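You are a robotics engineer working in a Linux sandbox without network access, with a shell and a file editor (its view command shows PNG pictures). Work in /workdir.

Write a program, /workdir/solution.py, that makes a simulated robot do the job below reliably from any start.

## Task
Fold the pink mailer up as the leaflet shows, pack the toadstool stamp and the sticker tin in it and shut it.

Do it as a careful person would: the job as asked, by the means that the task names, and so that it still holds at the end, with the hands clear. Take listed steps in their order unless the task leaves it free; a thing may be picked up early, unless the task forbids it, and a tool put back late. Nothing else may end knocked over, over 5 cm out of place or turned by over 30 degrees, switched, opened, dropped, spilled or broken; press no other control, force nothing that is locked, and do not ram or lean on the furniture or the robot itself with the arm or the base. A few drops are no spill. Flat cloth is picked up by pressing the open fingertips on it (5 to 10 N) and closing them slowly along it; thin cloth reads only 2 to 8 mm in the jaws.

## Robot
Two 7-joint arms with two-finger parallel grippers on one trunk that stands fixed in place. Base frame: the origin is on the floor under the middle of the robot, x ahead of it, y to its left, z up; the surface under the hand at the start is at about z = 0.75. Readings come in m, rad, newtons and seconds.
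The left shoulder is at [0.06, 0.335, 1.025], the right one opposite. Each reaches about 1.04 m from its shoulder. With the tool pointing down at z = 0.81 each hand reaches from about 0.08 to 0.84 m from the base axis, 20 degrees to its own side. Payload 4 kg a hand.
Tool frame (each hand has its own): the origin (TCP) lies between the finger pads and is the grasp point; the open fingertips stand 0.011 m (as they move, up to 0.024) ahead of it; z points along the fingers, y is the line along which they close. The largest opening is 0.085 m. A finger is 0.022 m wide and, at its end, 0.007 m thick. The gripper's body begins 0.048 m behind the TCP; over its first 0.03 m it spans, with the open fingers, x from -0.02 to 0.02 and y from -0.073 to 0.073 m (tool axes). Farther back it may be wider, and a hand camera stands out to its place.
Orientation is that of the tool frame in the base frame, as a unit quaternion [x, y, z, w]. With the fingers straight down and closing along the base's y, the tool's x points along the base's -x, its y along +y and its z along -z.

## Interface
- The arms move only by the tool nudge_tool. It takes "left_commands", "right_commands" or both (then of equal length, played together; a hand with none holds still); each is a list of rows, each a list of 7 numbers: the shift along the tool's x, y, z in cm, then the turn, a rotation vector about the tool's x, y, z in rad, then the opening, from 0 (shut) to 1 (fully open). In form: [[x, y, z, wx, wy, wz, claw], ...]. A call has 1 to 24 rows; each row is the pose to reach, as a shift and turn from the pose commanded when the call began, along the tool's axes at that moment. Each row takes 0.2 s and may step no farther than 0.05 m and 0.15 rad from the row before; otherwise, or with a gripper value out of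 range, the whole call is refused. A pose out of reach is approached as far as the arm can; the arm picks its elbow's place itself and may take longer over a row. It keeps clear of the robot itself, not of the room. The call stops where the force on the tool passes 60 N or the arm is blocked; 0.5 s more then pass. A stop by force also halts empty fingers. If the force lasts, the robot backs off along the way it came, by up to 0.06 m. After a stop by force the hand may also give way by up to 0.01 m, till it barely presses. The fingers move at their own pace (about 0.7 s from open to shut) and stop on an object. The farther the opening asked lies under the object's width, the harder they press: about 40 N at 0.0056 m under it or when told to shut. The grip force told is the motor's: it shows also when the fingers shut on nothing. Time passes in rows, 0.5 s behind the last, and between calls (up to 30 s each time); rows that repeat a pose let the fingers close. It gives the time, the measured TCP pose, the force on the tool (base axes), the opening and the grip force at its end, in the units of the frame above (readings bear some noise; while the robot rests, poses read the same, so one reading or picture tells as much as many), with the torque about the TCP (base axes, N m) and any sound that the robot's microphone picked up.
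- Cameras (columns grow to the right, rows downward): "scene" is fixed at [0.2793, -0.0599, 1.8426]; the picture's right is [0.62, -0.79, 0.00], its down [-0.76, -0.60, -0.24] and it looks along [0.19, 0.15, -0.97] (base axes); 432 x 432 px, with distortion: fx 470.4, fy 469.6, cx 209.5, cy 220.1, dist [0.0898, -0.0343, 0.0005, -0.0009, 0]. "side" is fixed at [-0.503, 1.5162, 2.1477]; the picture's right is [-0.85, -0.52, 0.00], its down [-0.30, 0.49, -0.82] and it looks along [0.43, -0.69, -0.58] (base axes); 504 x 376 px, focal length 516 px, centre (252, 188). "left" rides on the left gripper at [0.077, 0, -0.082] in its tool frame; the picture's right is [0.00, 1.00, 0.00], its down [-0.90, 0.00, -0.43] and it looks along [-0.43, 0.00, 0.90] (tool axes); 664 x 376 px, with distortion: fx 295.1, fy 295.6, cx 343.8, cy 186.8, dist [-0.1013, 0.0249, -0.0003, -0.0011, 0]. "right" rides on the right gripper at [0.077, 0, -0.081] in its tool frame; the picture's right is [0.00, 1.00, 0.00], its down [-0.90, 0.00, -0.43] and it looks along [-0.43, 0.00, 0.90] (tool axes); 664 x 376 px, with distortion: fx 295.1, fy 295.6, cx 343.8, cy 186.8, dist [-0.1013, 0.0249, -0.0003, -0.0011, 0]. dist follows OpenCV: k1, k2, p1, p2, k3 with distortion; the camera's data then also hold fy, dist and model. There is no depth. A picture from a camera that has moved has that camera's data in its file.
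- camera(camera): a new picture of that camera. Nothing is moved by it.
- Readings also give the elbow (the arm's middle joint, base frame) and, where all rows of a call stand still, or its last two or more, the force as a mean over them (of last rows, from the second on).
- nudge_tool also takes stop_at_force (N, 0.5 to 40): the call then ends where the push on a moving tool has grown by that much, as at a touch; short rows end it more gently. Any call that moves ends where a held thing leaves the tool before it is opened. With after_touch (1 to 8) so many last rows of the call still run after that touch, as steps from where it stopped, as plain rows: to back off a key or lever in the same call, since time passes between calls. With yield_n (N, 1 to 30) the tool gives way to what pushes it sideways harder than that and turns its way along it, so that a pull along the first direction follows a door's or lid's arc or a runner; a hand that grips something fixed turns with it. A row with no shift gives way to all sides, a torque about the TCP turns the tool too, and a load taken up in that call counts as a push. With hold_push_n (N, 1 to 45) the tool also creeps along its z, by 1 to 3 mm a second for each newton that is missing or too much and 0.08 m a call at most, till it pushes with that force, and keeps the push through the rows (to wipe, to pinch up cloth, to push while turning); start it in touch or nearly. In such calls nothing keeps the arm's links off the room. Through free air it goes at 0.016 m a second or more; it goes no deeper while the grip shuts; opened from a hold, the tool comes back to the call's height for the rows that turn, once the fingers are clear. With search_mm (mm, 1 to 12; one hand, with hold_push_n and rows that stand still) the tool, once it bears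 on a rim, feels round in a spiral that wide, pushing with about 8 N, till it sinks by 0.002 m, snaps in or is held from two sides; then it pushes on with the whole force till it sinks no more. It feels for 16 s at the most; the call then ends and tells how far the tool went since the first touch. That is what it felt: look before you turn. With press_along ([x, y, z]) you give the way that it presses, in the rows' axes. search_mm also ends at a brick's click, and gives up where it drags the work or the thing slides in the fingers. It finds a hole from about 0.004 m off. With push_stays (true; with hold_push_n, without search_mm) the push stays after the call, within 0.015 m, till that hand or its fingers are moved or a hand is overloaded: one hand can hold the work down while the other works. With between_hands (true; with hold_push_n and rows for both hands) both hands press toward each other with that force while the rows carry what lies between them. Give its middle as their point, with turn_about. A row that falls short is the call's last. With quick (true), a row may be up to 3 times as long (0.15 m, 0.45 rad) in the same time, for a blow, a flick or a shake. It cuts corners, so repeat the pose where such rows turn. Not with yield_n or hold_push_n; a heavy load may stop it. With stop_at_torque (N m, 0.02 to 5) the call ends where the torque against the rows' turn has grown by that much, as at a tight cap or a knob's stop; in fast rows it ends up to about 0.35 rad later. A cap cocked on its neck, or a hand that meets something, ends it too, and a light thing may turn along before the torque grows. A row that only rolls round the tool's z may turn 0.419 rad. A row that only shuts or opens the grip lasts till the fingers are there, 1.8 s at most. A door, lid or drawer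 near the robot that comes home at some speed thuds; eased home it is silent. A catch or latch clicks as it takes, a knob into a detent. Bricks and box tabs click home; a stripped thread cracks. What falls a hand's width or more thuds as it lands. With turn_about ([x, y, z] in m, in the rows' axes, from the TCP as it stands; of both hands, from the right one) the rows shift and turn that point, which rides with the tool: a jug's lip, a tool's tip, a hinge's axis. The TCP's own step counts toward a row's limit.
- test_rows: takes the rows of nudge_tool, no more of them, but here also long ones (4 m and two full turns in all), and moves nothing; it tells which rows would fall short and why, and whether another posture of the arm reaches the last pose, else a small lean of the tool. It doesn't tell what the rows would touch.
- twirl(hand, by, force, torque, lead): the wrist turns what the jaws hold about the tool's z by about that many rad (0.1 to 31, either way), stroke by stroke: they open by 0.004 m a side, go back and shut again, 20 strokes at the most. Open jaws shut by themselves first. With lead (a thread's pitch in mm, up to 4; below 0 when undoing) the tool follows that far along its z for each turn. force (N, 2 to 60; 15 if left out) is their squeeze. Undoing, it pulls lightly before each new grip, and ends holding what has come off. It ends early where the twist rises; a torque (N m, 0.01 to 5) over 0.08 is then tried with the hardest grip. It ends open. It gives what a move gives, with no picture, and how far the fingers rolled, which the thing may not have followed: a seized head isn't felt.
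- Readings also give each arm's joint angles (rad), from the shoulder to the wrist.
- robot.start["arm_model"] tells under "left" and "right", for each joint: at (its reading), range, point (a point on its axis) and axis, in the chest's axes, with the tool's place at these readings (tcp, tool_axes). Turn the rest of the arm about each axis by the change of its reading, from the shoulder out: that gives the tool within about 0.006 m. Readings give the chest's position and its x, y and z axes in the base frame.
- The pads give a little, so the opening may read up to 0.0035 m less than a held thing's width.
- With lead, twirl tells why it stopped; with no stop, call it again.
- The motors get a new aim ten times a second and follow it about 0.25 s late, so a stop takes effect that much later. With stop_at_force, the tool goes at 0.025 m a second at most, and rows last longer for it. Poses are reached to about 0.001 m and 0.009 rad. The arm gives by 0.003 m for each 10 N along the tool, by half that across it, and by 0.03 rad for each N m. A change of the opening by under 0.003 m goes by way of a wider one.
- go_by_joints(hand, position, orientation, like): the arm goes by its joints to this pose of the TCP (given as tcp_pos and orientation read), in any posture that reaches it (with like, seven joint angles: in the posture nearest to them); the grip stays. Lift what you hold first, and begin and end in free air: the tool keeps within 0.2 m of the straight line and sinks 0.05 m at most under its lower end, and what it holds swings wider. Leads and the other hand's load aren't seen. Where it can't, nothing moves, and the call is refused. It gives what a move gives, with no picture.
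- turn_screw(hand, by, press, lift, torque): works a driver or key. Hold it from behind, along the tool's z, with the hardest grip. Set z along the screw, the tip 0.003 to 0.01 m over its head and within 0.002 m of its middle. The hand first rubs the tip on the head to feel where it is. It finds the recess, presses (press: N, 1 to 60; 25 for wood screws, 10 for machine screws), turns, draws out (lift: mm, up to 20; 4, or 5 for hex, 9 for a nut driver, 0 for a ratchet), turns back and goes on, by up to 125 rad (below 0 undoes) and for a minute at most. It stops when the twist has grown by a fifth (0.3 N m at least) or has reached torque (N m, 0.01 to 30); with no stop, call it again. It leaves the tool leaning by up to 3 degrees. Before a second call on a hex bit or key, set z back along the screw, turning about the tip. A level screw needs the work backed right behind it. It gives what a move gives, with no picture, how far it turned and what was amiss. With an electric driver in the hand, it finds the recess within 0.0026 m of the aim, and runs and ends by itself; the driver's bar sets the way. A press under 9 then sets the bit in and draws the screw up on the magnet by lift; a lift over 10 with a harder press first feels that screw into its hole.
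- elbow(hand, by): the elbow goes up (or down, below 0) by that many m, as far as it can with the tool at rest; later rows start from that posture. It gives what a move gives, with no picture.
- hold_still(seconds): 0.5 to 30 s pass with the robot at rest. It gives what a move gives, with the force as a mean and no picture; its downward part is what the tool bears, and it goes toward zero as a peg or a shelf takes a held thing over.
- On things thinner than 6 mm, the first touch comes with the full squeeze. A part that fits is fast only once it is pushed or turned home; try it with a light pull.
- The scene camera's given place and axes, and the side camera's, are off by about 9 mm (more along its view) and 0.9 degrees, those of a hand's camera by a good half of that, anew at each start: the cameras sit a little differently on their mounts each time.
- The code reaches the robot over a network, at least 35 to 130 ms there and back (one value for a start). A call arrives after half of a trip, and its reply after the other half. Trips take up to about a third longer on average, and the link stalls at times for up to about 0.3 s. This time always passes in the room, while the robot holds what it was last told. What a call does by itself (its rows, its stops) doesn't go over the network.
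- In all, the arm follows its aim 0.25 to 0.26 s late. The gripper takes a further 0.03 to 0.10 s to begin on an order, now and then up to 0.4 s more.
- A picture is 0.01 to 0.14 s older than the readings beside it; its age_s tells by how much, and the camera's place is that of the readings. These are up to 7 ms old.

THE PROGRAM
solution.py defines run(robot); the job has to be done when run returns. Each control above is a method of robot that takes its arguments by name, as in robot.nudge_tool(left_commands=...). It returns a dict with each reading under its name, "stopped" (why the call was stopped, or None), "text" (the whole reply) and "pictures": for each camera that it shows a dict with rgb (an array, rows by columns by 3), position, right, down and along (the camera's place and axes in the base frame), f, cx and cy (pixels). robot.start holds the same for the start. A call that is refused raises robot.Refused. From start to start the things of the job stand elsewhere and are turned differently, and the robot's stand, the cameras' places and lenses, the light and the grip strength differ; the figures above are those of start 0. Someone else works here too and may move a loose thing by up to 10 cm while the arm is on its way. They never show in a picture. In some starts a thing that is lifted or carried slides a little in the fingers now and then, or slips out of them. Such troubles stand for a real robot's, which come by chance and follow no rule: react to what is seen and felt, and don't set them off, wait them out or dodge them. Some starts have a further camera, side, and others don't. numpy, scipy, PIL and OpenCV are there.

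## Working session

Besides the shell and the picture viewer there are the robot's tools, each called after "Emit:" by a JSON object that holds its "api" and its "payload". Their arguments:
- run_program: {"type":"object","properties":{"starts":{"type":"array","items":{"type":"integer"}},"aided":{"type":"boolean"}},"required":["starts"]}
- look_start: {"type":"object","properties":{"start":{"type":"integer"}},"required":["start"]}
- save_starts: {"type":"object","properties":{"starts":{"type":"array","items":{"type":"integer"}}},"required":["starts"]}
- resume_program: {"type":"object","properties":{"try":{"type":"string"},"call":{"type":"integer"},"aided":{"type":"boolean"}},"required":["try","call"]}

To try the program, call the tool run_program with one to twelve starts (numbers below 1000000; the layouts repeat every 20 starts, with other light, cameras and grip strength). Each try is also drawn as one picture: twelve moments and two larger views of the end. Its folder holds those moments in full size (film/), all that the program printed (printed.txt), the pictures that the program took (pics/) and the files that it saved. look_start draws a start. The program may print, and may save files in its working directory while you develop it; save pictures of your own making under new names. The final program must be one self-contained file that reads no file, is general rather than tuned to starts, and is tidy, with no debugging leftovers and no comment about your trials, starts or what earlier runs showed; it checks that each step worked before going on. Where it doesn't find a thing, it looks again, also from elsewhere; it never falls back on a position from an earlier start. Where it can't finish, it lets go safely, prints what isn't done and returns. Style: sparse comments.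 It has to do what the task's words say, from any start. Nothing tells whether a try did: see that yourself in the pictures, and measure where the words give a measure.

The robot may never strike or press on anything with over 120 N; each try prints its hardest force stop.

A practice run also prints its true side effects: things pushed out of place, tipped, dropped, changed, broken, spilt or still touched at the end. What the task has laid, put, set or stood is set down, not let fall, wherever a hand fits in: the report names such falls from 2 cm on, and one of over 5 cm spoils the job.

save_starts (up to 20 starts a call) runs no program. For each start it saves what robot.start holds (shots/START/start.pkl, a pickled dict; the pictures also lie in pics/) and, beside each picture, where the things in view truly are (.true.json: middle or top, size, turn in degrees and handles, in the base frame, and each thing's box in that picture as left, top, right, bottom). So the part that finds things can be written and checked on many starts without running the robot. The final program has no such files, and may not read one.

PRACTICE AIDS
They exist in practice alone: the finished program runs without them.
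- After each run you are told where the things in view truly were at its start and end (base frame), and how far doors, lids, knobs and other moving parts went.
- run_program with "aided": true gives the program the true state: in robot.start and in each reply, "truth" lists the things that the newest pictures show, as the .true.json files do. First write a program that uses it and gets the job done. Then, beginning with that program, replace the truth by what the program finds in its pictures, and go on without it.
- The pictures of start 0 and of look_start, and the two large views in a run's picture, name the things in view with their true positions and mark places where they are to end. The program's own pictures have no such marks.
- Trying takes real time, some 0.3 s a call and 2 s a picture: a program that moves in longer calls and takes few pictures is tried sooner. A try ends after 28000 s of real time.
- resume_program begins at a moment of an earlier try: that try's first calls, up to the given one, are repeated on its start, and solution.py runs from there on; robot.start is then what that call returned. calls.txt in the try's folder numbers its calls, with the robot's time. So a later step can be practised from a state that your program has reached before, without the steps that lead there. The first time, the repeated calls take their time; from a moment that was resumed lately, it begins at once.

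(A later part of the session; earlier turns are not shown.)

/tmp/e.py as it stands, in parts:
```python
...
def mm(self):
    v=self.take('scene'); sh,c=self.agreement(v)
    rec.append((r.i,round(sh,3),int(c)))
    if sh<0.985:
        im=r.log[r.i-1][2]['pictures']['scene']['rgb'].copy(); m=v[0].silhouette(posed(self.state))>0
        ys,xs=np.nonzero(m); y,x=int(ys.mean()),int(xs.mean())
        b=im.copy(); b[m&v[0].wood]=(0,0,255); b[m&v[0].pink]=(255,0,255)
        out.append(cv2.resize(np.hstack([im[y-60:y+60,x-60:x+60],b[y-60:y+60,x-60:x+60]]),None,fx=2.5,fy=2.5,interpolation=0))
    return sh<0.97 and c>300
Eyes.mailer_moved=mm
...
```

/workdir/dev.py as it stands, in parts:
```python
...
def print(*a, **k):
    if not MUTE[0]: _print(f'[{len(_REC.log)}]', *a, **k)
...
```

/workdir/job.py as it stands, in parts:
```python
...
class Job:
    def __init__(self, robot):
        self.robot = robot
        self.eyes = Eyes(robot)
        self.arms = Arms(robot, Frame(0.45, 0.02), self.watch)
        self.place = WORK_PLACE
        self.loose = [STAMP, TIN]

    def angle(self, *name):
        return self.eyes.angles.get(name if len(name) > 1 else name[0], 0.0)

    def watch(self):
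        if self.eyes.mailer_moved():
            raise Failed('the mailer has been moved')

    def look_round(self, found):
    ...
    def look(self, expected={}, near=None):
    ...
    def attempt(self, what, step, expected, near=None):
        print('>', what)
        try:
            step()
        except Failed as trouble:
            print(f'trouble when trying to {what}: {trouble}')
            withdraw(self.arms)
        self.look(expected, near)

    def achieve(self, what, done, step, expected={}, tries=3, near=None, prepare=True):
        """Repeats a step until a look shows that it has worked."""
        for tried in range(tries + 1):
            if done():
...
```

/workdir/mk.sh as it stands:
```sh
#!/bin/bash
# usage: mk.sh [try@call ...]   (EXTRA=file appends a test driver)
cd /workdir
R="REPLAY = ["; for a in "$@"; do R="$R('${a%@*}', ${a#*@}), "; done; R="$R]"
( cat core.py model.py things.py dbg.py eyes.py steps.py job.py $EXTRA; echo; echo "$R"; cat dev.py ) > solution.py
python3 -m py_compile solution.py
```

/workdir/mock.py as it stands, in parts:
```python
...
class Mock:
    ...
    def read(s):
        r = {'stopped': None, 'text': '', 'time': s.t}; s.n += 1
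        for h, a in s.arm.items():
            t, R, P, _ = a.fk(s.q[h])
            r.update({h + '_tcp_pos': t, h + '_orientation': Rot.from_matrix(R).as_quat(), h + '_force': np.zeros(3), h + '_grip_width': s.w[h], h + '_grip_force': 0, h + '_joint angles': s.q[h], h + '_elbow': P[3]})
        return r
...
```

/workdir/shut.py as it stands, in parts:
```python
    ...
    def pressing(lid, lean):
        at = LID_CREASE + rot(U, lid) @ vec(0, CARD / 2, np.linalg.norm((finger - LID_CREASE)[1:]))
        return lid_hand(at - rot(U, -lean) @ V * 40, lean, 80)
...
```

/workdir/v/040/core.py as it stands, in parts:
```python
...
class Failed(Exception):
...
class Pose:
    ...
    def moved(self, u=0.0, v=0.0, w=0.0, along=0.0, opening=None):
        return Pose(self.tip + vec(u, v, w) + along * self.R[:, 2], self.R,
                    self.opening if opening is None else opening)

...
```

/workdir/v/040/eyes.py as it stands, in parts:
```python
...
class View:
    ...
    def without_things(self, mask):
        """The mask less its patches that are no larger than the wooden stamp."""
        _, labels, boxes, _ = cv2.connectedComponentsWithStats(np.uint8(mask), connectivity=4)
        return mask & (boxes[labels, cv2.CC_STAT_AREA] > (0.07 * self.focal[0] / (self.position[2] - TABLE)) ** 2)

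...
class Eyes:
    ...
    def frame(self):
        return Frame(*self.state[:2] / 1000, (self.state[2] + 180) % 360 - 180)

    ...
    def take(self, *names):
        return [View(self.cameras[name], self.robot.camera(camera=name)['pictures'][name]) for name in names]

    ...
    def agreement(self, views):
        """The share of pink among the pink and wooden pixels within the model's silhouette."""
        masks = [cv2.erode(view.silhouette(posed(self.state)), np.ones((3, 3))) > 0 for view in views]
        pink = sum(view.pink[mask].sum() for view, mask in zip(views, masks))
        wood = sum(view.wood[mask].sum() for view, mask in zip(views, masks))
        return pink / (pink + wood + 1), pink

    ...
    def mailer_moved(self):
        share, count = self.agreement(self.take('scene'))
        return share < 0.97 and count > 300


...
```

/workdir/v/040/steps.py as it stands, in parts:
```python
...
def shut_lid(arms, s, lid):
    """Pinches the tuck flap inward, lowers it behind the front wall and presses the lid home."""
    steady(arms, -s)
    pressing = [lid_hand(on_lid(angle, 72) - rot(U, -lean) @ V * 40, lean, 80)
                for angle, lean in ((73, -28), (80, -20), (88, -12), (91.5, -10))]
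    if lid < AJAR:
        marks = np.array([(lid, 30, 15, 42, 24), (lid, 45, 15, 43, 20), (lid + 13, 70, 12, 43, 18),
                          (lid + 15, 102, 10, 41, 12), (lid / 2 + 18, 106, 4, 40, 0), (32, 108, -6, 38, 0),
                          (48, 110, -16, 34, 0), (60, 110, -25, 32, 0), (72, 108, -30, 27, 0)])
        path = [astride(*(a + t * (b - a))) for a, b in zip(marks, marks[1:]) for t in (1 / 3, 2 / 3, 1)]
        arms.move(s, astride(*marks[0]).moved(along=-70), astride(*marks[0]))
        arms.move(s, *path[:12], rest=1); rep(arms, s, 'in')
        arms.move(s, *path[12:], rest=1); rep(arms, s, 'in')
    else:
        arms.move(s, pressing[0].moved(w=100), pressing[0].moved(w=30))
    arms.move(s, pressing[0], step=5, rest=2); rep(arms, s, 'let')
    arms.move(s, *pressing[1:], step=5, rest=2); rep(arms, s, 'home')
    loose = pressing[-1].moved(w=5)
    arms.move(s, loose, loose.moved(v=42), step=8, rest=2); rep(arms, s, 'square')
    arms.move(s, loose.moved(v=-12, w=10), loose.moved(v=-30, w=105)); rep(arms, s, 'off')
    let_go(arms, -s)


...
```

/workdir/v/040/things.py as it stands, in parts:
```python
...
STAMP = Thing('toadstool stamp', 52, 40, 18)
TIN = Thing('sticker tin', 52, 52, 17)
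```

```bash
cd /workdir && python3 - <<'E'
import re
s=open('eyes.py').read()
s=s.replace("""        share, count = self.agreement(self.take('scene'))
        return share < 0.97 and count > 300
""","""        view, = self.take('scene')
        view.wood = view.without_things(cv2.morphologyEx(np.uint8(view.wood), cv2.MORPH_OPEN, np.ones((5, 5))) > 0)
        share, count = self.agreement([view])
        return share < 0.97 and count > 300
""")
open('eyes.py','w').write(s)
e=open('/tmp/e.py').read()
e=e.replace("""    v=self.take('scene'); sh,c=self.agreement(v)
""","""    v=self.take('scene'); sh0,c=self.agreement(v)
    view=v[0]; view.wood = view.without_things(cv2.morphologyEx(np.uint8(view.wood), cv2.MORPH_OPEN, np.ones((5, 5))) > 0)
    sh,c=self.agreement(v)
""").replace("rec.append((r.i,round(sh,3),int(c)))","rec.append((r.i,round(sh0,3),round(sh,3),int(c)))").replace("return sh<0.97 and c>300","return sh0<0.97 and c>300")
open('/tmp/e2.py','w').write(e)
E
ls runs | tail -30; grep -l "has been moved" runs/*/printed.txt; (python3 /tmp/e2.py 040_start66 040_start65 > /tmp/o1 2>&1 &) ; sleep 100; cat /tmp/o1
```

```text
027_start9
028_start24
028_start26
028_start29
029_start24
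030_start29
031_start29
032_start24
033_start40
033_start42
033_start43
033_start47
033_start48
033_start50
033_start51
033_start52
034_start48
035_start48
036_start48
037_start48
038_start48
039_start48
040_start61
040_start65
040_start66
040_start69
040_start73
040_start74
040_start75
040_start76
runs/040_start66/printed.txt
040_start66 317 [(298, np.float64(0.885), np.float64(0.993), 1533), (305, np.float64(0.909), np.float64(0.99), 1564), (312, np.float64(0.897), np.float64(0.975), 1590)] 27
040_start65 404 [] 34
```

```bash
cd /workdir && python3 - <<'E'
s=open('job.py').read()
s=s.replace("""        self.loose = [STAMP, TIN]

    def angle""","""        self.loose = [STAMP, TIN]
        self.wary, self.alarmed = True, False

    def angle""")
s=s.replace("""        if self.eyes.mailer_moved():
            raise Failed('the mailer has been moved')
""","""        if self.wary and self.eyes.mailer_moved():
            self.alarmed = True
            raise Failed('the mailer seems to have been moved')
""")
s=s.replace("""        print('>', what)
        try:
""","""        print('>', what)
        before, self.alarmed = self.eyes.frame, False
        try:
""")
s=s.replace("""        self.look(expected, near)

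    def achieve""","""        self.look(expected, near)
        # Where a move was only a reflection on the arm, the next attempt goes on regardless.
        self.wary = not self.alarmed or np.linalg.norm(self.eyes.frame.origin - before.origin) > 0.003

    def achieve""")
open('job.py','w').write(s)
E
for r in 61 65 69 73 74 75 76; do echo == $r; grep -A9 "> shut the lid" runs/040_start$r/printed.txt | cut -c1-230 | sed -E 's/ (lbe|lfe|rbe|rfe|liw|riw|low|row|lwt|rwt)=[-0-9]+//g'; done
```

```text
== 61
[387] > shut the lid
[395] held l [93.6 -7.1 59.1] F [ 0.7 -1.5 26.2] 529,74 2 t0 bw=89 fw=87 llw=91 rlw=91 tf=45
[396] stays l [93.6 -7.  59. ] F [ 2.3 -2.6 31. ] 529,74 2 t0 bw=89 fw=87 llw=91 rlw=91 tf=45
[398] in r [-23.   11.3 144.8] F [-1.8  0.6  1.1] 529,74 2 t0 bw=91 fw=87 llw=91 l=15 rlw=91 tf=104
[399] in r [-23.2 -34.7  82.4] F [-0.3 -1.6  2.5] 529,74 2 t0 fw=87 llw=91 l=68 rlw=91 tf=103
[400] let r [-22.8 -51.9  71.1] F [1.4 1.7 2.4] 529,74 2 t0 fw=87 llw=91 l=69 rlw=91 tf=102
[401] home r [-24.4 -58.8  60.3] F [-0.  -0.8  1.6] 529,74 2 t0 fw=87 llw=91 l=89 rlw=91 tf=91
[402] square r [-24.  -17.6  64.8] F [-0.3 -1.9 -0.1] 529,74 2 t0 bw=91 fw=87 llw=91 l=89 rlw=91 tf=91
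[403] off r [-23.4 -87.5 168.8] F [-0.4  0.  -0.9] 529,74 2 t0 bw=91 fw=87 llw=91 l=89 rlw=91 tf=91
[410] SEEN 529,75 2 wall-=88 wall+=89 lid=118 tuck=90 ear+-=95 ear++=88 wing+=90 outer+=87 top+=88 inner+=97 ear--=85 ear-+=84 wing-=90 outer-=89 top-=85 inner-=100 1.000
== 65
[378] > shut the lid
[386] held l [94.5 -7.4 59.3] F [ 0.3 -2.7 26.2] 529,73 5 t0 bw=88 fw=86 llw=90 l=-1 rlw=90 tf=44
[387] stays l [94.2 -7.4 59.2] F [ 2.1 -3.8 30.9] 529,73 5 t0 bw=88 fw=86 llw=90 l=-1 rlw=90 tf=44
[389] in r [-24.8  10.8 143.4] F [-2.4  0.6  2.3] 529,73 4 t0 bw=91 fw=86 llw=90 l=15 rlw=90 tf=105
[390]   STOP stopped in row 13 (right hand): the held thing left the tool; the commanded pose is now the measured one
[391] in r [-23.7 -34.6  79.8] F [ 1.1 -3.7  0.9] 529,73 4 t0 fw=86 llw=90 l=71 rlw=90 tf=104
[392] let r [-23.  -52.1  69.9] F [1.2 2.5 2.1] 529,73 4 t0 fw=86 llw=90 l=70 rlw=90 tf=101
[393] home r [-23.4 -58.2  59.8] F [-0.3 -0.7  1.4] 529,73 4 t0 fw=86 llw=90 l=89 rlw=90 tf=90
[394] square r [-24.4 -18.2  64.6] F [ 0.1 -2.8  0.6] 530,73 4 t0 bw=91 fw=86 llw=90 l=89 rlw=90 tf=90
[395] off r [-25.7 -87.9 170.2] F [0.4 0.2 1.3] 530,73 4 t0 bw=91 fw=86 llw=90 l=89 rlw=90 tf=90
== 69
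[391] > shut the lid
[399] held l [93.1 -8.  59.3] F [ 0.8 -3.4 26.9] 525,64 5 t0 bw=88 fw=87 llw=90 rlw=90 tf=45
[400] stays l [93.  -8.  59.2] F [ 2.6 -3.8 31. ] 526,64 5 t0 bw=88 fw=87 llw=90 rlw=90 tf=45
[402] in r [-21.4  12.4 143.6] F [-1.7  1.1  2.9] 526,64 5 t0 bw=89 fw=87 llw=90 l=16 rlw=90 tf=106
[403] in r [-21.1 -32.5  80.1] F [-2.7 -1.   2.7] 526,64 5 t0 fw=87 llw=90 l=70 rlw=90 tf=108
[404] let r [-19.4 -50.6  69. ] F [1.9 1.9 2.3] 526,64 5 t0 fw=86 llw=90 l=71 rlw=90 tf=100
[405] home r [-20.8 -57.5  59.1] F [ 1.2 -0.5  2. ] 526,64 5 t0 fw=86 llw=90 l=91 rlw=90 tf=89
[406] square r [-20.7 -18.2  62.5] F [ 0.6 -4.3  1.6] 526,64 5 t0 bw=90 fw=87 llw=90 l=91 rlw=90 tf=89
[407] off r [-21.2 -88.6 167.2] F [-0.  -0.1 -0.6] 526,64 5 t0 bw=90 fw=88 llw=90 l=90 rlw=90 tf=89
[414] SEEN 527,64 5 wall-=88 wall+=88 lid=85 tuck=87 ear+-=92 ear++=77 wing+=91 outer+=88 top+=90 inner+=96 ear--=85 ear-+=84 wing-=91 outer-=88 top-=86 inner-=99 1.000
== 73
[395] > shut the lid
[403] held l [94.6 -8.4 59. ] F [ 0.2 -1.1 25.7] 526,66 3 t0 bw=88 fw=86 llw=91 rlw=90 tf=44
[404] stays l [94.5 -8.4 58.9] F [ 1.7 -3.1 31.2] 526,66 3 t0 bw=88 fw=86 llw=91 rlw=90 tf=44
[406] in r [-23.8  11.4 144.6] F [-2.3  1.4  1. ] 527,66 2 t0 bw=91 fw=86 llw=91 l=14 rlw=90 tf=104
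[407] in r [-23.9 -35.   82. ] F [-0.5 -2.3  2.2] 527,66 2 t0 fw=86 llw=91 l=69 rlw=90 tf=102
[408] let r [-22.5 -51.   71.6] F [1.7 1.8 3.5] 527,66 2 t0 fw=83 llw=91 l=68 rlw=90 tf=98
[409] home r [-24.5 -59.1  60.6] F [-0.2  0.6  1.5] 527,66 2 t0 fw=83 llw=91 l=88 rlw=90 tf=91
[410] square r [-23.7 -20.5  63.3] F [ 0.2 -3.   0.1] 527,66 2 t0 bw=91 fw=83 llw=91 l=88 rlw=90 tf=91
[411] off r [-24.  -89.5 169.1] F [-0.9  0.1 -0.7] 527,66 2 t0 bw=91 fw=83 llw=91 l=88 rlw=90 tf=91
[418] SEEN 525,65 3 wall-=85 wall+=88 lid=84 tuck=90 ear+-=91 ear++=81 wing+=91 outer+=88 top+=86 inner+=100 ear--=90 ear-+=78 wing-=90 outer-=88 top-=88 inner-=98 0.999
== 74
[402] > shut the lid
[410] held l [95.2 -7.8 59. ] F [ 0.4 -2.4 25.9] 524,74 3 t0 bw=88 fw=87 llw=91 l=-1 rlw=90 tf=44
[411] stays l [95.  -7.7 58.9] F [ 3.2 -3.5 31.2] 524,74 3 t0 bw=88 fw=87 llw=91 l=-1 rlw=90 tf=44
[413]   STOP stopped in row 13 (right hand): the held thing left the tool; the commanded pose is now the measured one
[414] in r [-24.1  10.8 144.7] F [-1.4 -0.1  3.4] 524,74 3 t0 bw=91 fw=87 llw=91 l=17 rlw=90 tf=101
[415]   STOP stopped in row 13 (right hand): the held thing left the tool; the commanded pose is now the measured one
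[416] in r [-24.4 -34.6  82.1] F [-1.5 -3.4  1.6] 524,74 3 t0 fw=87 llw=91 l=70 rlw=90 tf=101
[417] let r [-24.1 -50.6  71.5] F [-0.1  0.   0.1] 524,74 3 t0 fw=87 llw=91 l=70 rlw=90 tf=101
[418] home r [-24.3 -56.2  62. ] F [ 0.  -0.7  1.8] 524,74 3 t0 fw=87 llw=91 l=87 rlw=90 tf=92
[419] square r [-23.7 -17.   65.9] F [ 0.1 -2.9  0.1] 524,73 3 t0 bw=91 fw=87 llw=91 l=87 rlw=90 tf=92
== 75
[361] > shut the lid
[369] held l [94.2 -7.1 58.9] F [ 0.3 -1.9 25.8] 528,73 4 t0 bw=87 fw=87 llw=91 l=-1 rlw=91 tf=45
[370] stays l [94.  -7.  58.8] F [ 2.4 -3.3 31.2] 528,73 4 t0 bw=87 fw=87 llw=91 l=-1 rlw=91 tf=45
[372] in r [-23.8  13.1 146.1] F [-2.9  1.   1.2] 528,73 4 t0 bw=90 fw=87 llw=91 l=15 rlw=91 tf=104
[373]   STOP stopped in row 13 (right hand): the held thing left the tool; the commanded pose is now the measured one
[374] in r [-24.1 -34.7  81.4] F [-1.3 -2.3  3.5] 528,73 4 t0 fw=87 llw=91 l=69 rlw=91 tf=105
[375] let r [-23.1 -51.5  70.3] F [0.8 2.4 2.3] 528,73 4 t0 fw=86 llw=91 l=69 rlw=91 tf=101
[376] home r [-23.5 -58.9  60.1] F [-0.5 -0.8  2.1] 528,73 4 t0 fw=86 llw=91 l=89 rlw=91 tf=90
[377] square r [-23.4 -18.7  63.5] F [-0.5 -2.7  0.8] 528,73 4 t0 bw=91 fw=86 llw=91 l=89 rlw=91 tf=90
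[378] off r [-21.7 -89.  169.4] F [-0.6  1.  -0.3] 528,73 4 t0 bw=91 fw=86 llw=91 l=89 rlw=91 tf=90
== 76
[395] > shut the lid
[404] held l [94.3 -7.7 59.3] F [ 0.4 -0.6 27. ] 533,72 4 t0 bw=88 fw=87 llw=91 rlw=91 tf=44
[405] stays l [93.5 -7.9 59.2] F [ 1.2 -1.9 30.7] 533,72 4 t0 bw=88 fw=87 llw=91 rlw=91 tf=44
[407] in r [-24.2  12.2 145.3] F [-0.5  0.7  2. ] 533,72 4 t0 bw=91 fw=87 llw=91 l=13 rlw=91 tf=104
[408] in r [-25.3 -35.1  80.5] F [-2.7 -2.2  2.7] 534,72 4 t0 fw=87 llw=91 l=69 rlw=91 tf=104
[409] let r [-24.8 -53.5  69.8] F [1.7 1.9 2.4] 534,72 4 t0 fw=87 llw=91 l=70 rlw=91 tf=101
[410] home r [-24.2 -59.3  59.8] F [ 0.1 -0.7  1.1] 534,72 4 t0 fw=87 llw=91 l=89 rlw=91 tf=90
[411] square r [-24.5 -18.3  62.8] F [ 0.7 -2.7  0.4] 534,72 4 t0 bw=91 fw=87 llw=91 l=89 rlw=91 tf=90
[412] off r [-23.6 -88.4 170.1] F [-0.7 -0.5 -0.9] 534,72 4 t0 bw=91 fw=87 llw=91 l=89 rlw=91 tf=90
[419] SEEN 534,71 4 wall-=87 wall+=89 lid=84 tuck=88 ear+-=85 ear++=84 wing+=92 outer+=88 top+=91 inner+=94 ear--=93 ear-+=92 wing-=90 outer-=88 top-=88 inner-=97 1.000
```

View /workdir/v/a.png

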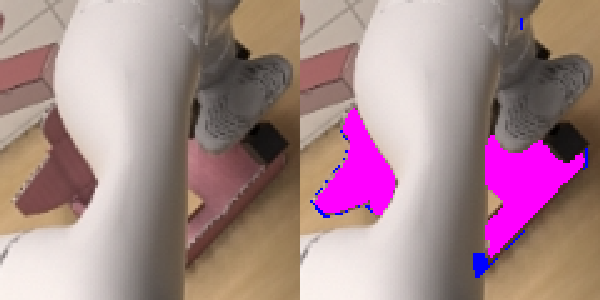

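```bash
cd /workdir && python3 - <<'E'
s=open('steps.py').read()
s=s.replace("""(lid + 15, 102, 10, 41, 12), (lid / 2 + 18, 106, 4, 40, 0), (32, 108, -6, 38, 0),
                          (48, 110, -16, 34, 0), (60, 110, -25, 32, 0), (72, 108, -30, 27, 0)])""","""(lid + 15, 102, 10, 41, 12), (lid / 2 + 18, 106, 4, 40, 0), (32, 109, -6, 38, 0),
                          (48, 112, -16, 34, 0), (60, 113, -25, 32, 0), (72, 111, -30, 27, 0)])""")
s=s.replace("(88, -12), (91.5, -10))]","(88, -12), (92.5, -10))]")
s=s.replace("loose = pressing[-1].moved(w=5)","loose = pressing[-1].moved(w=6)").replace("loose.moved(v=42)","loose.moved(v=44)")
open('steps.py','w').write(s)
E
./mk.sh; cat summ.sh
```

```text
#!/bin/bash
for d in runs/$1_start*; do echo "== $d $(grep -c . $d/printed.txt)"; grep -E "trouble|Stopped|Traceback|Error|folded, packed|STOP|!!" $d/printed.txt | grep -v "heard click" | cut -c1-150; grep "> " $d/printed.txt | sed 's/.*> //' | uniq -c | awk '$1>1' ; done
```

Emit:
{"api": "run_program", "payload": {"starts": [77,78,79,66,64,62,70,72], "aided": true}}

```text
start 77: the program ran to its end; ended at 871 s after 465 calls; force stops 0; side effects: none; picture: runs/041_start77/film.png
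truly, at the start (base frame, m): pink mailer middle [0.422, -0.05, 0.751], turned -135.0 degrees; toadstool stamp middle [0.368, 0.321, 0.759], turned -26.0 degrees; pink mailer inside top [0.425, -0.053, 0.753], turned -135.0 degrees; sticker tin middle [0.44, -0.304, 0.758], turned 128.0 degrees; pink mailer right back ear middle [0.404, -0.184, 0.751], turned to 0.0 degrees (shut 90.0, open 0.0); pink mailer right lid wing middle [0.471, -0.236, 0.751], turned to 0.0 degrees (shut 90.0, open 0.0); pink mailer right outer wall middle [0.34, -0.134, 0.751], turned to -0.0 degrees (shut 90.0, open 0.0); pink mailer right wall top middle [0.316, -0.157, 0.751], turned to 0.0 degrees (shut 90.0, open 0.0); pink mailer left front ear middle [0.441, 0.085, 0.751], turned to -0.0 degrees (shut 90.0, open 0.0); pink mailer back wall middle [0.482, -0.108, 0.751], turned to -0.0 degrees (shut 90.0, open 0.0); pink mailer right inner wall middle [0.294, -0.18, 0.751], turned to 0.0 degrees (shut 90.0, open 0.0); pink mailer lid middle [0.539, -0.165, 0.751], turned to -0.0 degrees (shut 90.0, open 0.0); pink mailer left wall top middle [0.528, 0.058, 0.751], turned to 0.0 degrees (shut 90.0, open 0.0); pink mailer left inner wall middle [0.551, 0.081, 0.751], turned to 0.0 degrees (shut 90.0, open 0.0); pink mailer left outer wall middle [0.505, 0.034, 0.751], turned to -0.0 degrees (shut 90.0, open 0.0); pink mailer right front ear middle [0.288, -0.07, 0.751], turned to -0.0 degrees (shut 90.0, open 0.0)
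truly, at the end (base frame, m): pink mailer middle [0.527, 0.072, 0.751], turned -89.0 degrees; toadstool stamp middle [0.525, 0.117, 0.762], turned -178.0 degrees; pink mailer inside top [0.531, 0.072, 0.753], turned -89.0 degrees; sticker tin middle [0.525, 0.055, 0.761], turned -171.0 degrees; pink mailer right wall top middle [0.528, -0.013, 0.811], turned to 82.3 degrees (shut 90.0, open 0.0); pink mailer left wall top middle [0.525, 0.158, 0.811], turned to 82.5 degrees (shut 90.0, open 0.0); pink mailer right outer wall middle [0.528, -0.016, 0.781], turned to 89.6 degrees (shut 90.0, open 0.0); pink mailer right lid wing middle [0.528, -0.005, 0.788], turned to 90.4 degrees (shut 90.0, open 0.0); pink mailer left outer wall middle [0.525, 0.161, 0.781], turned to 89.6 degrees (shut 90.0, open 0.0); pink mailer right inner wall middle [0.528, -0.009, 0.782], turned to 96.9 degrees (shut 90.0, open 0.0); pink mailer left lid wing middle [0.526, 0.149, 0.788], turned to 90.1 degrees (shut 90.0, open 0.0); pink mailer right back ear middle [0.557, -0.012, 0.779], turned to 89.5 degrees (shut 90.0, open 0.0); pink mailer left inner wall middle [0.525, 0.154, 0.782], turned to 96.7 degrees (shut 90.0, open 0.0); pink mailer left back ear middle [0.555, 0.158, 0.779], turned to 89.5 degrees (shut 90.0, open 0.0); pink mailer right front ear middle [0.498, -0.013, 0.78], turned to 89.5 degrees (shut 90.0, open 0.0); pink mailer left front ear middle [0.495, 0.157, 0.78], turned to 89.5 degrees (shut 90.0, open 0.0)
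truly, parts that move: pink mailer right back ear turns from 90 (shut) to 0 (open) degrees: 0 at the start, -33.3 to 162.9 on the way, 89.5 at the end; pink mailer right lid wing turns from 90 (shut) to 0 (open) degrees: 0 at the start, 0 to 172 on the way, 90.4 at the end; pink mailer right outer wall turns from 90 (shut) to 0 (open) degrees: -0 at the start, -0 to 90.4 on the way, 89.6 at the end; pink mailer right wall top turns from 90 (shut) to 0 (open) degrees: 0 at the start, -0.9 to 99 on the way, 82.3 at the end; pink mailer left front ear turns from 90 (shut) to 0 (open) degrees: -0 at the start, -37.9 to 172 on the way, 89.5 at the end; pink mailer back wall turns from 90 (shut) to 0 (open) degrees: -0 at the start, -0 to 150.8 on the way, 91.2 at the end; pink mailer right inner wall turns from 90 (shut) to 0 (open) degrees: 0 at the start, 0 to 108.9 on the way, 96.9 at the end; pink mailer lid turns from 90 (shut) to 0 (open) degrees: -0 at the start, -21.6 to 90.3 on the way, 90.3 at the end
g left the tool; the commanded pose is now the measured one
[416] off r [-23.9 -88.9 168.4] F [ 0.5 -0.8  1.2] 526,74 1 t0 bw=91 fw=90 lbe=90 lfe=90 liw=97 llw=90 low=90 lwt=82 l=47 rlw=90 rwt=82 tf=55
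[423] SEEN 525,74 1 wall-=87 wall+=89 lid=50 tuck=51 ear+-=91 ear++=79 wing+=96 outer+=89 top+=87 inner+=100 ear--=91 ear-+=83 wing-=95 outer-=89 top-=86 inner-=100 0.997
[423] > raise the lid
[431] held l [93.8 -7.5 58.9] F [ 0.6 -2.4 27.6] 526,73 1 t0 bw=91 fw=90 lbe=90 lfe=90 liw=97 llw=90 low=90 lwt=82 l=47 rlw=90 rwt=82 tf=55
[432] stays l [93.7 -7.5 58.9] F [ 2.1 -3.2 30.9] 526,73 1 t0 bw=91 fw=90 lbe=90 lfe=90 liw=97 llw=90 low=90 lwt=82 l=47 rlw=90 rwt=82 tf=55
[434] raised r [ -3.4  63.7 191.1] F [ 0.3 -0.1  0. ] 526,73 1 t0 bw=91 fw=90 lbe=90 lfe=90 liw=97 llw=90 low=90 lwt=82 l=-22 rlw=90 rwt=82 tf=38
[435] off r [ -3.  -36.8 232. ] F [-0.3 -0.6  0.5] 526,73 1 t0 bw=91 fw=90 lbe=90 lfe=90 liw=97 llw=90 low=90 lwt=82 l=-5 rlw=90 rwt=82 tf=44
[442] SEEN 526,73 1 wall-=87 wall+=90 tuck=44 ear+-=91 ear++=79 wing+=88 outer+=88 top+=87 inner+=100 ear--=91 ear-+=84 wing-=89 outer-=89 top-=86 inner-=100 0.996
[442] > shut the lid
[450] held l [93.6 -7.7 59. ] F [ 1.3 -2.2 27.7] 526,73 1 t0 bw=91 fw=90 lbe=90 lfe=90 liw=97 llw=90 low=90 lwt=82 l=-5 rlw=90 rwt=82 tf=44
[451] stays l [93.5 -7.6 58.9] F [ 2.2 -3.4 31.7] 526,73 1 t0 bw=91 fw=90 lbe=90 lfe=90 liw=97 llw=90 low=90 lwt=82 l=-5 rlw=90 rwt=82 tf=44
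[453] in r [-24.2  11.6 144.2] F [-0.6 -1.8  2.8] 526,73 1 t0 bw=91 fw=90 lbe=90 lfe=90 liw=97 llw=90 low=90 lwt=82 l=17 rlw=90 rwt=82 tf=104
[454] in r [-23.7 -32.5  80.3] F [-0.2 -2.   1.9] 526,73 1 t0 bw=91 fw=90 lbe=90 lfe=90 liw=97 llw=90 low=90 lwt=82 l=70 rlw=90 rwt=82 tf=108
[455] let r [-24.  -52.1  70.9] F [0.3 1.4 1.2] 526,73 1 t0 fw=90 lbe=90 lfe=90 liw=97 llw=90 low=90 lwt=82 l=70 rfe=90 rlw=90 rwt=82 tf=104
[456] home r [-24.2 -58.6  58.9] F [-0.4 -0.6  2.6] 527,73 1 t0 fw=89 lbe=90 lfe=90 liw=97 llw=90 low=90 lwt=82 l=90 rfe=90 rlw=90 rwt=82 tf=89
[457] square r [-23.7 -15.9  63.4] F [ 0.7 -2.4 -0.6] 527,72 1 t0 bw=91 fw=89 lbe=90 lfe=90 liw=97 llw=90 low=90 lwt=82 l=90 rlw=90 rwt=82 tf=89
[458] off r [-25.2 -87.4 170.1] F [0.7 0.1 0.1] 527,72 1 t0 bw=91 fw=89 lbe=90 lfe=90 liw=97 llw=90 low=90 lwt=82 l=90 rlw=90 rwt=82 tf=89
[465] SEEN 527,73 1 wall-=88 wall+=90 lid=106 tuck=75 ear+-=91 ear++=79 wing+=90 outer+=88 top+=87 inner+=100 ear--=91 ear-+=84 wing-=90 outer-=89 top-=86 inner-=100 1.000
[465] The mailer is folded, packed and shut.

start 78: the program ran to its end; ended at 716 s after 370 calls; force stops 0; side effects: none; picture: runs/041_start78/film.png
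truly, at the start (base frame, m): pink mailer middle [0.458, 0.128, 0.751], turned 169.0 degrees; toadstool stamp middle [0.435, 0.307, 0.759], turned -118.0 degrees; pink mailer inside top [0.457, 0.124, 0.753], turned 169.0 degrees; sticker tin middle [0.384, -0.284, 0.758], turned 40.0 degrees; pink mailer front wall middle [0.474, 0.209, 0.751], turned to 0.0 degrees (shut 90.0, open 0.0); pink mailer left front ear middle [0.58, 0.186, 0.751], turned to -0.0 degrees (shut 90.0, open 0.0); pink mailer right front ear middle [0.368, 0.229, 0.751], turned to -0.0 degrees (shut 90.0, open 0.0); pink mailer left outer wall middle [0.573, 0.104, 0.751], turned to -0.0 degrees (shut 90.0, open 0.0); pink mailer tuck flap middle [0.41, -0.109, 0.751], turned to -0.0 degrees (shut 90.0, open 0.0); pink mailer left wall top middle [0.606, 0.098, 0.751], turned to 0.0 degrees (shut 90.0, open 0.0); pink mailer lid middle [0.425, -0.033, 0.751], turned to -0.0 degrees (shut 90.0, open 0.0); pink mailer right outer wall middle [0.342, 0.151, 0.751], turned to -0.0 degrees (shut 90.0, open 0.0); pink mailer left lid wing middle [0.522, -0.053, 0.751], turned to 0.0 degrees (shut 90.0, open 0.0); pink mailer left inner wall middle [0.637, 0.091, 0.751], turned to 0.0 degrees (shut 90.0, open 0.0); mailer leaflet middle [0.777, 0.132, 0.883], turned -94.0 degrees; pink mailer right wall top middle [0.31, 0.158, 0.751], turned to 0.0 degrees (shut 90.0, open 0.0)
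truly, at the end (base frame, m): pink mailer middle [0.535, 0.049, 0.752], turned -99.0 degrees; toadstool stamp middle [0.559, 0.086, 0.762], turned -176.0 degrees; pink mailer inside top [0.539, 0.049, 0.753], turned -99.0 degrees; sticker tin middle [0.429, -0.354, 0.758], turned 40.0 degrees; pink mailer right lid wing middle [0.578, -0.057, 0.863], turned to 0.0 degrees (shut 90.0, open 0.0); pink mailer left lid wing middle [0.609, 0.138, 0.863], turned to -0.0 degrees (shut 90.0, open 0.0); pink mailer left wall top middle [0.548, 0.134, 0.81], turned to 95.0 degrees (shut 90.0, open 0.0); pink mailer right wall top middle [0.522, -0.035, 0.811], turned to 80.5 degrees (shut 90.0, open 0.0); pink mailer tuck flap middle [0.599, 0.039, 0.94], turned to 0.5 degrees (shut 90.0, open 0.0); pink mailer left front ear middle [0.516, 0.138, 0.781], turned to 89.4 degrees (shut 90.0, open 0.0); pink mailer left outer wall middle [0.548, 0.137, 0.781], turned to 89.6 degrees (shut 90.0, open 0.0); pink mailer left inner wall middle [0.547, 0.13, 0.781], turned to 85.5 degrees (shut 90.0, open 0.0); pink mailer right outer wall middle [0.521, -0.038, 0.781], turned to 89.6 degrees (shut 90.0, open 0.0); pink mailer right inner wall middle [0.522, -0.031, 0.783], turned to 98.7 degrees (shut 90.0, open 0.0); pink mailer right front ear middle [0.49, -0.03, 0.781], turned to 89.4 degrees (shut 90.0, open 0.0); pink mailer right back ear middle [0.552, -0.04, 0.781], turned to 89.4 degrees (shut 90.0, open 0.0)
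truly, parts that move: pink mailer front wall turns from 90 (shut) to 0 (open) degrees: 0 at the start, 0 to 151.8 on the way, 86 at the end; pink mailer left front ear turns from 90 (shut) to 0 (open) degrees: -0 at the start, -35.9 to 171.5 on the way, 89.4 at the end; pink mailer right front ear turns from 90 (shut) to 0 (open) degrees: -0 at the start, -35.9 to 172 on the way, 89.4 at the end; pink mailer left outer wall turns from 90 (shut) to 0 (open) degrees: -0 at the start, -0.1 to 90.4 on the way, 89.6 at the end; pink mailer tuck flap turns from 90 (shut) to 0 (open) degrees: -0 at the start, -0 to 3.8 on the way, 0.5 at the end; pink mailer left wall top turns from 90 (shut) to 0 (open) degrees: 0 at the start, -0.9 to 98.9 on the way, 95 at the end; pink mailer lid turns from 90 (shut) to 0 (open) degrees: -0 at the start, -3.3 to 10.3 on the way, -1.3 at the end; pink mailer right outer wall turns from 90 (shut) to 0 (open) degrees: -0 at the start, -0 to 90.4 on the way, 89.6 at the end
=90 liw=1 low=41 lwt=1 riw=99 rwt=80
[314] SEEN 521,70 2 wall-=86 wall+=88 ear+-=99 ear++=83 outer+=89 top+=92 inner+=94 ear--=92 ear-+=89 outer-=37 1.000
[314] > click the left inner wall home
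[320] wall 9.6 r [86.2  0.2 30.9] F [0.3 0.3 1.5] 522,69 3 t0 bw=88 fw=86 lbe=88 lfe=90 rbe=90 rfe=90 riw=100 row=90 rwt=80
[322] 92 l [125.4  -1.9 103. ] F [ 0.  -0.4  0.2] 522,69 2 t0 fw=86 lfe=90 liw=4 low=89 lwt=5 rbe=90 rfe=90 riw=100 row=90 rwt=80
[323] 96 l [82.3 -3.  53.9] F [0.5 0.5 1.7] 522,69 2 t0 lbe=90 lfe=90 liw=10 low=90 lwt=84 rbe=90 rfe=90 riw=100 row=90 rwt=80
[324] 144 l [88.6 -2.8 19.2] F [-0.7  0.1  1.5] 522,70 2 t0 lbe=90 lfe=90 liw=46 low=90 lwt=99 rbe=90 rfe=90 riw=100 row=90 rwt=80
[325] shut 34.1 l [80.7 -3.4 21.4] F [-1.8 -0.5  0.7] 522,70 2 t0 lbe=90 lfe=90 liw=57 low=90 lwt=98 rbe=90 rfe=90 riw=100 row=90 rwt=80
[326] shut 27.2 l [78.3 -1.9 14.9] F [-6.   0.2  7.4] 522,71 2 t0 fw=86 lbe=90 lfe=89 liw=61 low=90 lwt=98 rbe=90 rfe=90 riw=100 row=90 rwt=80
[327] shut 22.0 l [80.2 -2.  15.1] F [-5.2  0.3  8.1] 522,72 2 t0 fw=86 lbe=89 lfe=89 liw=76 low=89 lwt=88 rbe=90 rfe=90 riw=100 row=90 rwt=80
[328] shut 13.2 l [84.3 -2.  15.3] F [-2.3 -0.2  9.3] 522,71 2 t0 lbe=89 lfe=89 liw=105 low=90 lwt=70 rbe=90 rfe=90 riw=100 row=90 rwt=80
[329] shut 9.1 l [85.3 -2.  14.8] F [ 0.1 -0.8  9.7] 522,71 2 t0 lbe=90 lfe=90 liw=108 low=90 lwt=72 rbe=90 rfe=90 riw=100 row=90 rwt=80
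[331] light 9.8 l [84.5 -1.6 19.8] F [-1.4 -0.1  0.3] 522,70 2 t0 lbe=90 lfe=90 liw=101 low=90 lwt=80 rbe=90 rfe=90 riw=100 row=90 rwt=80
[332]   !! heard click, click
[332] stroke 9.8 l [84.4 -1.6 19.3] F [ 0.4 -4.4 18.8] 522,70 2 t0 lbe=90 lfe=90 liw=100 low=90 lwt=80 rbe=90 rfe=90 riw=100 row=90 rwt=80
[333] open l [83.3 -2.8 10. ] F [0.1 0.  0.1] 522,69 2 t0 fw=86 lbe=90 lfe=89 liw=99 low=90 lwt=80 rbe=90 rfe=90 riw=100 row=90 rwt=80
[334] up l [ 80.6  -3.  121.4] F [ 0.  -0.3 -0.3] 522,70 2 t0 bw=87 fw=86 liw=99 lwt=80 rbe=90 rfe=90 riw=100 row=90 rwt=80
[345] SEEN 556,69 2 wall-=49 wall+=42 ear+-=99 ear++=83 outer+=87 top+=92 inner+=94 ear--=92 ear-+=89 outer-=87 top-=85 inner-=100 0.988
[345] > pack the stamp
[350] picked 39.6 l [ 354.2 -111.5    4.4] F [-0.  -0.3  0.5] 522,70 2 t0 lbe=90 lfe=89 liw=99 low=90 lwt=80 rfe=90 riw=99 row=90 rwt=80
[354] set l [12.9  0.4 16.7] F [-0.  -2.9 15. ] 533,46 -10 t0 bw=87 fw=86 lbe=90 lfe=90 liw=86 low=90 lwt=95 l=-2 riw=99 row=90 rwt=80
[370] Stopped: the mailer cannot be made out. Not done: pack the stamp and the tin, shut the lid.

start 79: the program ran to its end; ended at 773 s after 404 calls; force stops 0; side effects: none; picture: runs/041_start79/film.png
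truly, at the start (base frame, m): pink mailer middle [0.315, 0.134, 0.751], turned -79.0 degrees; toadstool stamp middle [0.36, 0.48, 0.759], turned -134.0 degrees; pink mailer inside top [0.319, 0.135, 0.753], turned -79.0 degrees; sticker tin middle [0.484, -0.085, 0.758], turned 95.0 degrees; pink mailer right back ear middle [0.416, 0.043, 0.751], turned to 0.0 degrees (shut 90.0, open 0.0); pink mailer right outer wall middle [0.337, 0.018, 0.751], turned to -0.0 degrees (shut 90.0, open 0.0); pink mailer right wall top middle [0.343, -0.014, 0.751], turned to 0.0 degrees (shut 90.0, open 0.0); pink mailer right inner wall middle [0.349, -0.046, 0.751], turned to 0.0 degrees (shut 90.0, open 0.0); pink mailer back wall middle [0.397, 0.15, 0.751], turned to -0.0 degrees (shut 90.0, open 0.0); pink mailer right front ear middle [0.255, 0.012, 0.751], turned to -0.0 degrees (shut 90.0, open 0.0); pink mailer right lid wing middle [0.495, 0.068, 0.751], turned to 0.0 degrees (shut 90.0, open 0.0); pink mailer front wall middle [0.234, 0.118, 0.751], turned to 0.0 degrees (shut 90.0, open 0.0); pink mailer lid middle [0.477, 0.165, 0.751], turned to -0.0 degrees (shut 90.0, open 0.0); pink mailer left lid wing middle [0.458, 0.262, 0.751], turned to 0.0 degrees (shut 90.0, open 0.0); pink mailer left back ear middle [0.375, 0.256, 0.751], turned to 0.0 degrees (shut 90.0, open 0.0); pink mailer left outer wall middle [0.293, 0.25, 0.751], turned to -0.0 degrees (shut 90.0, open 0.0)
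truly, at the end (base frame, m): pink mailer middle [0.53, 0.07, 0.751], turned -84.0 degrees; toadstool stamp middle [0.533, 0.113, 0.762], turned -175.0 degrees; pink mailer inside top [0.534, 0.07, 0.753], turned -84.0 degrees; sticker tin middle [0.531, 0.051, 0.761], turned 156.0 degrees; pink mailer right wall top middle [0.539, -0.015, 0.811], turned to 81.1 degrees (shut 90.0, open 0.0); pink mailer left wall top middle [0.521, 0.154, 0.811], turned to 82.6 degrees (shut 90.0, open 0.0); pink mailer right outer wall middle [0.539, -0.018, 0.781], turned to 89.6 degrees (shut 90.0, open 0.0); pink mailer right lid wing middle [0.539, -0.007, 0.787], turned to 90.2 degrees (shut 90.0, open 0.0); pink mailer left outer wall middle [0.52, 0.158, 0.781], turned to 89.6 degrees (shut 90.0, open 0.0); pink mailer right front ear middle [0.508, -0.018, 0.781], turned to 89.5 degrees (shut 90.0, open 0.0); pink mailer right inner wall middle [0.539, -0.011, 0.783], turned to 98.1 degrees (shut 90.0, open 0.0); pink mailer left back ear middle [0.55, 0.157, 0.779], turned to 89.5 degrees (shut 90.0, open 0.0); pink mailer left lid wing middle [0.522, 0.146, 0.787], turned to 90.1 degrees (shut 90.0, open 0.0); pink mailer left inner wall middle [0.521, 0.15, 0.782], turned to 96.6 degrees (shut 90.0, open 0.0); pink mailer right back ear middle [0.568, -0.012, 0.779], turned to 89.5 degrees (shut 90.0, open 0.0); pink mailer left front ear middle [0.49, 0.151, 0.781], turned to 89.5 degrees (shut 90.0, open 0.0)
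truly, parts that move: pink mailer right back ear turns from 90 (shut) to 0 (open) degrees: 0 at the start, -33.1 to 166.5 on the way, 89.5 at the end; pink mailer right outer wall turns from 90 (shut) to 0 (open) degrees: -0 at the start, -0.1 to 90.4 on the way, 89.6 at the end; pink mailer right wall top turns from 90 (shut) to 0 (open) degrees: 0 at the start, -0.9 to 99 on the way, 81.1 at the end; pink mailer right inner wall turns from 90 (shut) to 0 (open) degrees: 0 at the start, 0 to 108.4 on the way, 98.1 at the end; pink mailer back wall turns from 90 (shut) to 0 (open) degrees: -0 at the start, -0 to 150.8 on the way, 91.3 at the end; pink mailer right front ear turns from 90 (shut) to 0 (open) degrees: -0 at the start, -35.9 to 170.4 on the way, 89.5 at the end; pink mailer right lid wing turns from 90 (shut) to 0 (open) degrees: 0 at the start, 0 to 172 on the way, 90.2 at the end; pink mailer front wall turns from 90 (shut) to 0 (open) degrees: 0 at the start, 0 to 151.9 on the way, 87.6 at the end
0 fw=86 lfe=89 liw=97 lwt=82 l=-1 rbe=90 rfe=90 riw=100 rlw=91 row=90 rwt=81
[356] swung l [ 38.9  44.9 101.6] F [ 1.2 -1.7 -0.9] 532,69 5 t0 fw=86 lbe=90 llw=172 lwt=82 l=-6 rbe=90 rfe=90 riw=100 rlw=91 row=90 rwt=81
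[357] off l [128.8  21.6 194.5] F [ 0.5 -0.   0.5] 528,71 6 t0 bw=90 fw=86 llw=90 lwt=82 l=-1 rbe=90 rfe=90 riw=100 rlw=91 row=90 rwt=81
[363] SEEN 529,71 6 wall-=86 wall+=90 ear+-=91 ear++=78 wing+=89 outer+=88 top+=88 inner+=98 ear--=92 ear-+=84 wing-=89 outer-=89 top-=85 inner-=100 1.000
[363] > crease the tuck flap
[369] wall 9.5 l [ 84.2 -20.2  31.7] F [-1.  -0.6  3.2] 529,69 6 t0 bw=90 fw=86 lbe=90 lfe=90 liw=98 llw=90 low=90 lwt=82 rfe=90 riw=98 rwt=81
[371] tuck 2.8 r [ 11.9  60.6 186.4] F [-0.5 -1.  -0.1] 530,70 6 t0 bw=90 fw=86 lbe=90 lfe=90 liw=98 llw=90 low=90 lwt=82 l=-3 rlw=90 rwt=81
[372] 84 r [ 12.7  48.4 166.5] F [-1.  -2.2 -0.1] 531,69 6 t0 bw=88 fw=86 lbe=90 lfe=89 liw=98 llw=90 low=90 lwt=82 l=-6 rlw=90 rwt=81 tf=89
[381] SEEN 530,70 6 wall-=86 wall+=87 tuck=45 ear+-=91 ear++=78 wing+=89 outer+=88 top+=89 inner+=98 ear--=92 ear-+=84 wing-=88 outer-=89 top-=85 inner-=100 0.999
[381] > shut the lid
[389] held l [93.8 -6.7 59.3] F [ 1.3 -3.2 26.7] 529,70 6 t0 bw=88 fw=86 lbe=90 lfe=90 liw=97 llw=90 low=90 lwt=82 l=-1 rlw=90 rwt=81 tf=45
[390] stays l [93.7 -6.7 59.2] F [ 2.4 -4.7 30.9] 529,70 6 t0 bw=88 fw=86 lbe=90 lfe=90 liw=97 llw=90 low=90 lwt=82 l=-1 rlw=90 rwt=81 tf=45
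[392] in r [-23.8  11.4 145.5] F [-2.4  0.7  2.1] 529,70 6 t0 bw=90 fw=86 lbe=90 lfe=90 liw=97 llw=90 low=90 lwt=82 l=15 rlw=90 rwt=81 tf=104
[393] in r [-24.  -32.7  82.3] F [-0.6 -1.1  2.7] 530,70 6 t0 bw=91 fw=86 lbe=90 lfe=90 liw=97 llw=90 low=90 lwt=82 l=68 rlw=90 rwt=81 tf=111
[394] let r [-23.3 -50.8  72.3] F [1.3 1.7 2.7] 530,70 6 t0 fw=86 lbe=90 lfe=90 liw=97 llw=90 low=90 lwt=82 l=67 rfe=89 rlw=90 rwt=81 tf=101
[395] home r [-24.  -59.   57.6] F [ 0.4 -0.5  1.9] 530,70 6 t0 fw=86 lbe=90 lfe=90 liw=97 llw=90 low=90 lwt=83 l=91 rfe=89 rlw=90 rwt=81 tf=89
[396] square r [-24.5 -17.6  64. ] F [ 0.2 -3.7 -0.1] 530,70 6 t0 bw=91 fw=88 lbe=90 lfe=90 liw=97 llw=90 low=90 lwt=83 l=91 rlw=90 rwt=81 tf=89
[397] off r [-24.3 -88.4 169.9] F [ 0.2 -0.1  0.9] 530,70 6 t0 bw=91 fw=88 lbe=90 lfe=90 liw=97 llw=90 low=90 lwt=83 l=91 rlw=90 rwt=81 tf=89
[404] SEEN 530,69 7 wall-=86 wall+=89 lid=83 tuck=87 ear+-=92 ear++=78 wing+=91 outer+=88 top+=88 inner+=97 ear--=92 ear-+=84 wing-=91 outer-=89 top-=85 inner-=100 0.998
[404] The mailer is folded, packed and shut.

start 66: the program ran to its end; ended at 727 s after 400 calls; force stops 0; side effects: none; picture: runs/041_start66/film.png
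truly, at the start (base frame, m): pink mailer middle [0.306, 0.036, 0.751], turned -76.0 degrees; toadstool stamp middle [0.496, 0.328, 0.759], turned 29.0 degrees; pink mailer inside top [0.31, 0.037, 0.753], turned -76.0 degrees; sticker tin middle [0.362, -0.452, 0.758], turned 68.0 degrees; pink mailer left lid wing middle [0.443, 0.171, 0.751], turned to 0.0 degrees (shut 90.0, open 0.0); pink mailer right inner wall middle [0.349, -0.142, 0.751], turned to 0.0 degrees (shut 90.0, open 0.0); pink mailer right back ear middle [0.411, -0.05, 0.751], turned to 0.0 degrees (shut 90.0, open 0.0); pink mailer right wall top middle [0.341, -0.11, 0.751], turned to 0.0 degrees (shut 90.0, open 0.0); pink mailer right outer wall middle [0.334, -0.078, 0.751], turned to -0.0 degrees (shut 90.0, open 0.0); pink mailer left back ear middle [0.36, 0.161, 0.751], turned to 0.0 degrees (shut 90.0, open 0.0); pink mailer right lid wing middle [0.489, -0.021, 0.751], turned to 0.0 degrees (shut 90.0, open 0.0); pink mailer tuck flap middle [0.541, 0.093, 0.751], turned to -0.0 degrees (shut 90.0, open 0.0); pink mailer lid middle [0.466, 0.075, 0.751], turned to -0.0 degrees (shut 90.0, open 0.0); pink mailer right front ear middle [0.252, -0.088, 0.751], turned to -0.0 degrees (shut 90.0, open 0.0); pink mailer back wall middle [0.387, 0.056, 0.751], turned to -0.0 degrees (shut 90.0, open 0.0); pink mailer left inner wall middle [0.263, 0.214, 0.751], turned to 0.0 degrees (shut 90.0, open 0.0)
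truly, at the end (base frame, m): pink mailer middle [0.527, 0.082, 0.751], turned -85.0 degrees; toadstool stamp middle [0.522, 0.128, 0.762], turned 6.0 degrees; pink mailer inside top [0.531, 0.082, 0.753], turned -85.0 degrees; sticker tin middle [0.527, 0.065, 0.761], turned 133.0 degrees; pink mailer left wall top middle [0.52, 0.167, 0.811], turned to 81.2 degrees (shut 90.0, open 0.0); pink mailer right wall top middle [0.534, -0.003, 0.811], turned to 81.2 degrees (shut 90.0, open 0.0); pink mailer left outer wall middle [0.52, 0.17, 0.781], turned to 89.6 degrees (shut 90.0, open 0.0); pink mailer left lid wing middle [0.521, 0.158, 0.788], turned to 90.3 degrees (shut 90.0, open 0.0); pink mailer right outer wall middle [0.534, -0.007, 0.781], turned to 89.6 degrees (shut 90.0, open 0.0); pink mailer left back ear middle [0.549, 0.169, 0.779], turned to 89.5 degrees (shut 90.0, open 0.0); pink mailer right lid wing middle [0.533, 0.005, 0.788], turned to 90.0 degrees (shut 90.0, open 0.0); pink mailer left inner wall middle [0.52, 0.163, 0.783], turned to 98.0 degrees (shut 90.0, open 0.0); pink mailer right inner wall middle [0.533, 0.001, 0.783], turned to 98.0 degrees (shut 90.0, open 0.0); pink mailer right front ear middle [0.503, -0.006, 0.781], turned to 89.5 degrees (shut 90.0, open 0.0); pink mailer right back ear middle [0.563, -0.001, 0.779], turned to 89.5 degrees (shut 90.0, open 0.0); pink mailer left front ear middle [0.489, 0.164, 0.781], turned to 89.5 degrees (shut 90.0, open 0.0)
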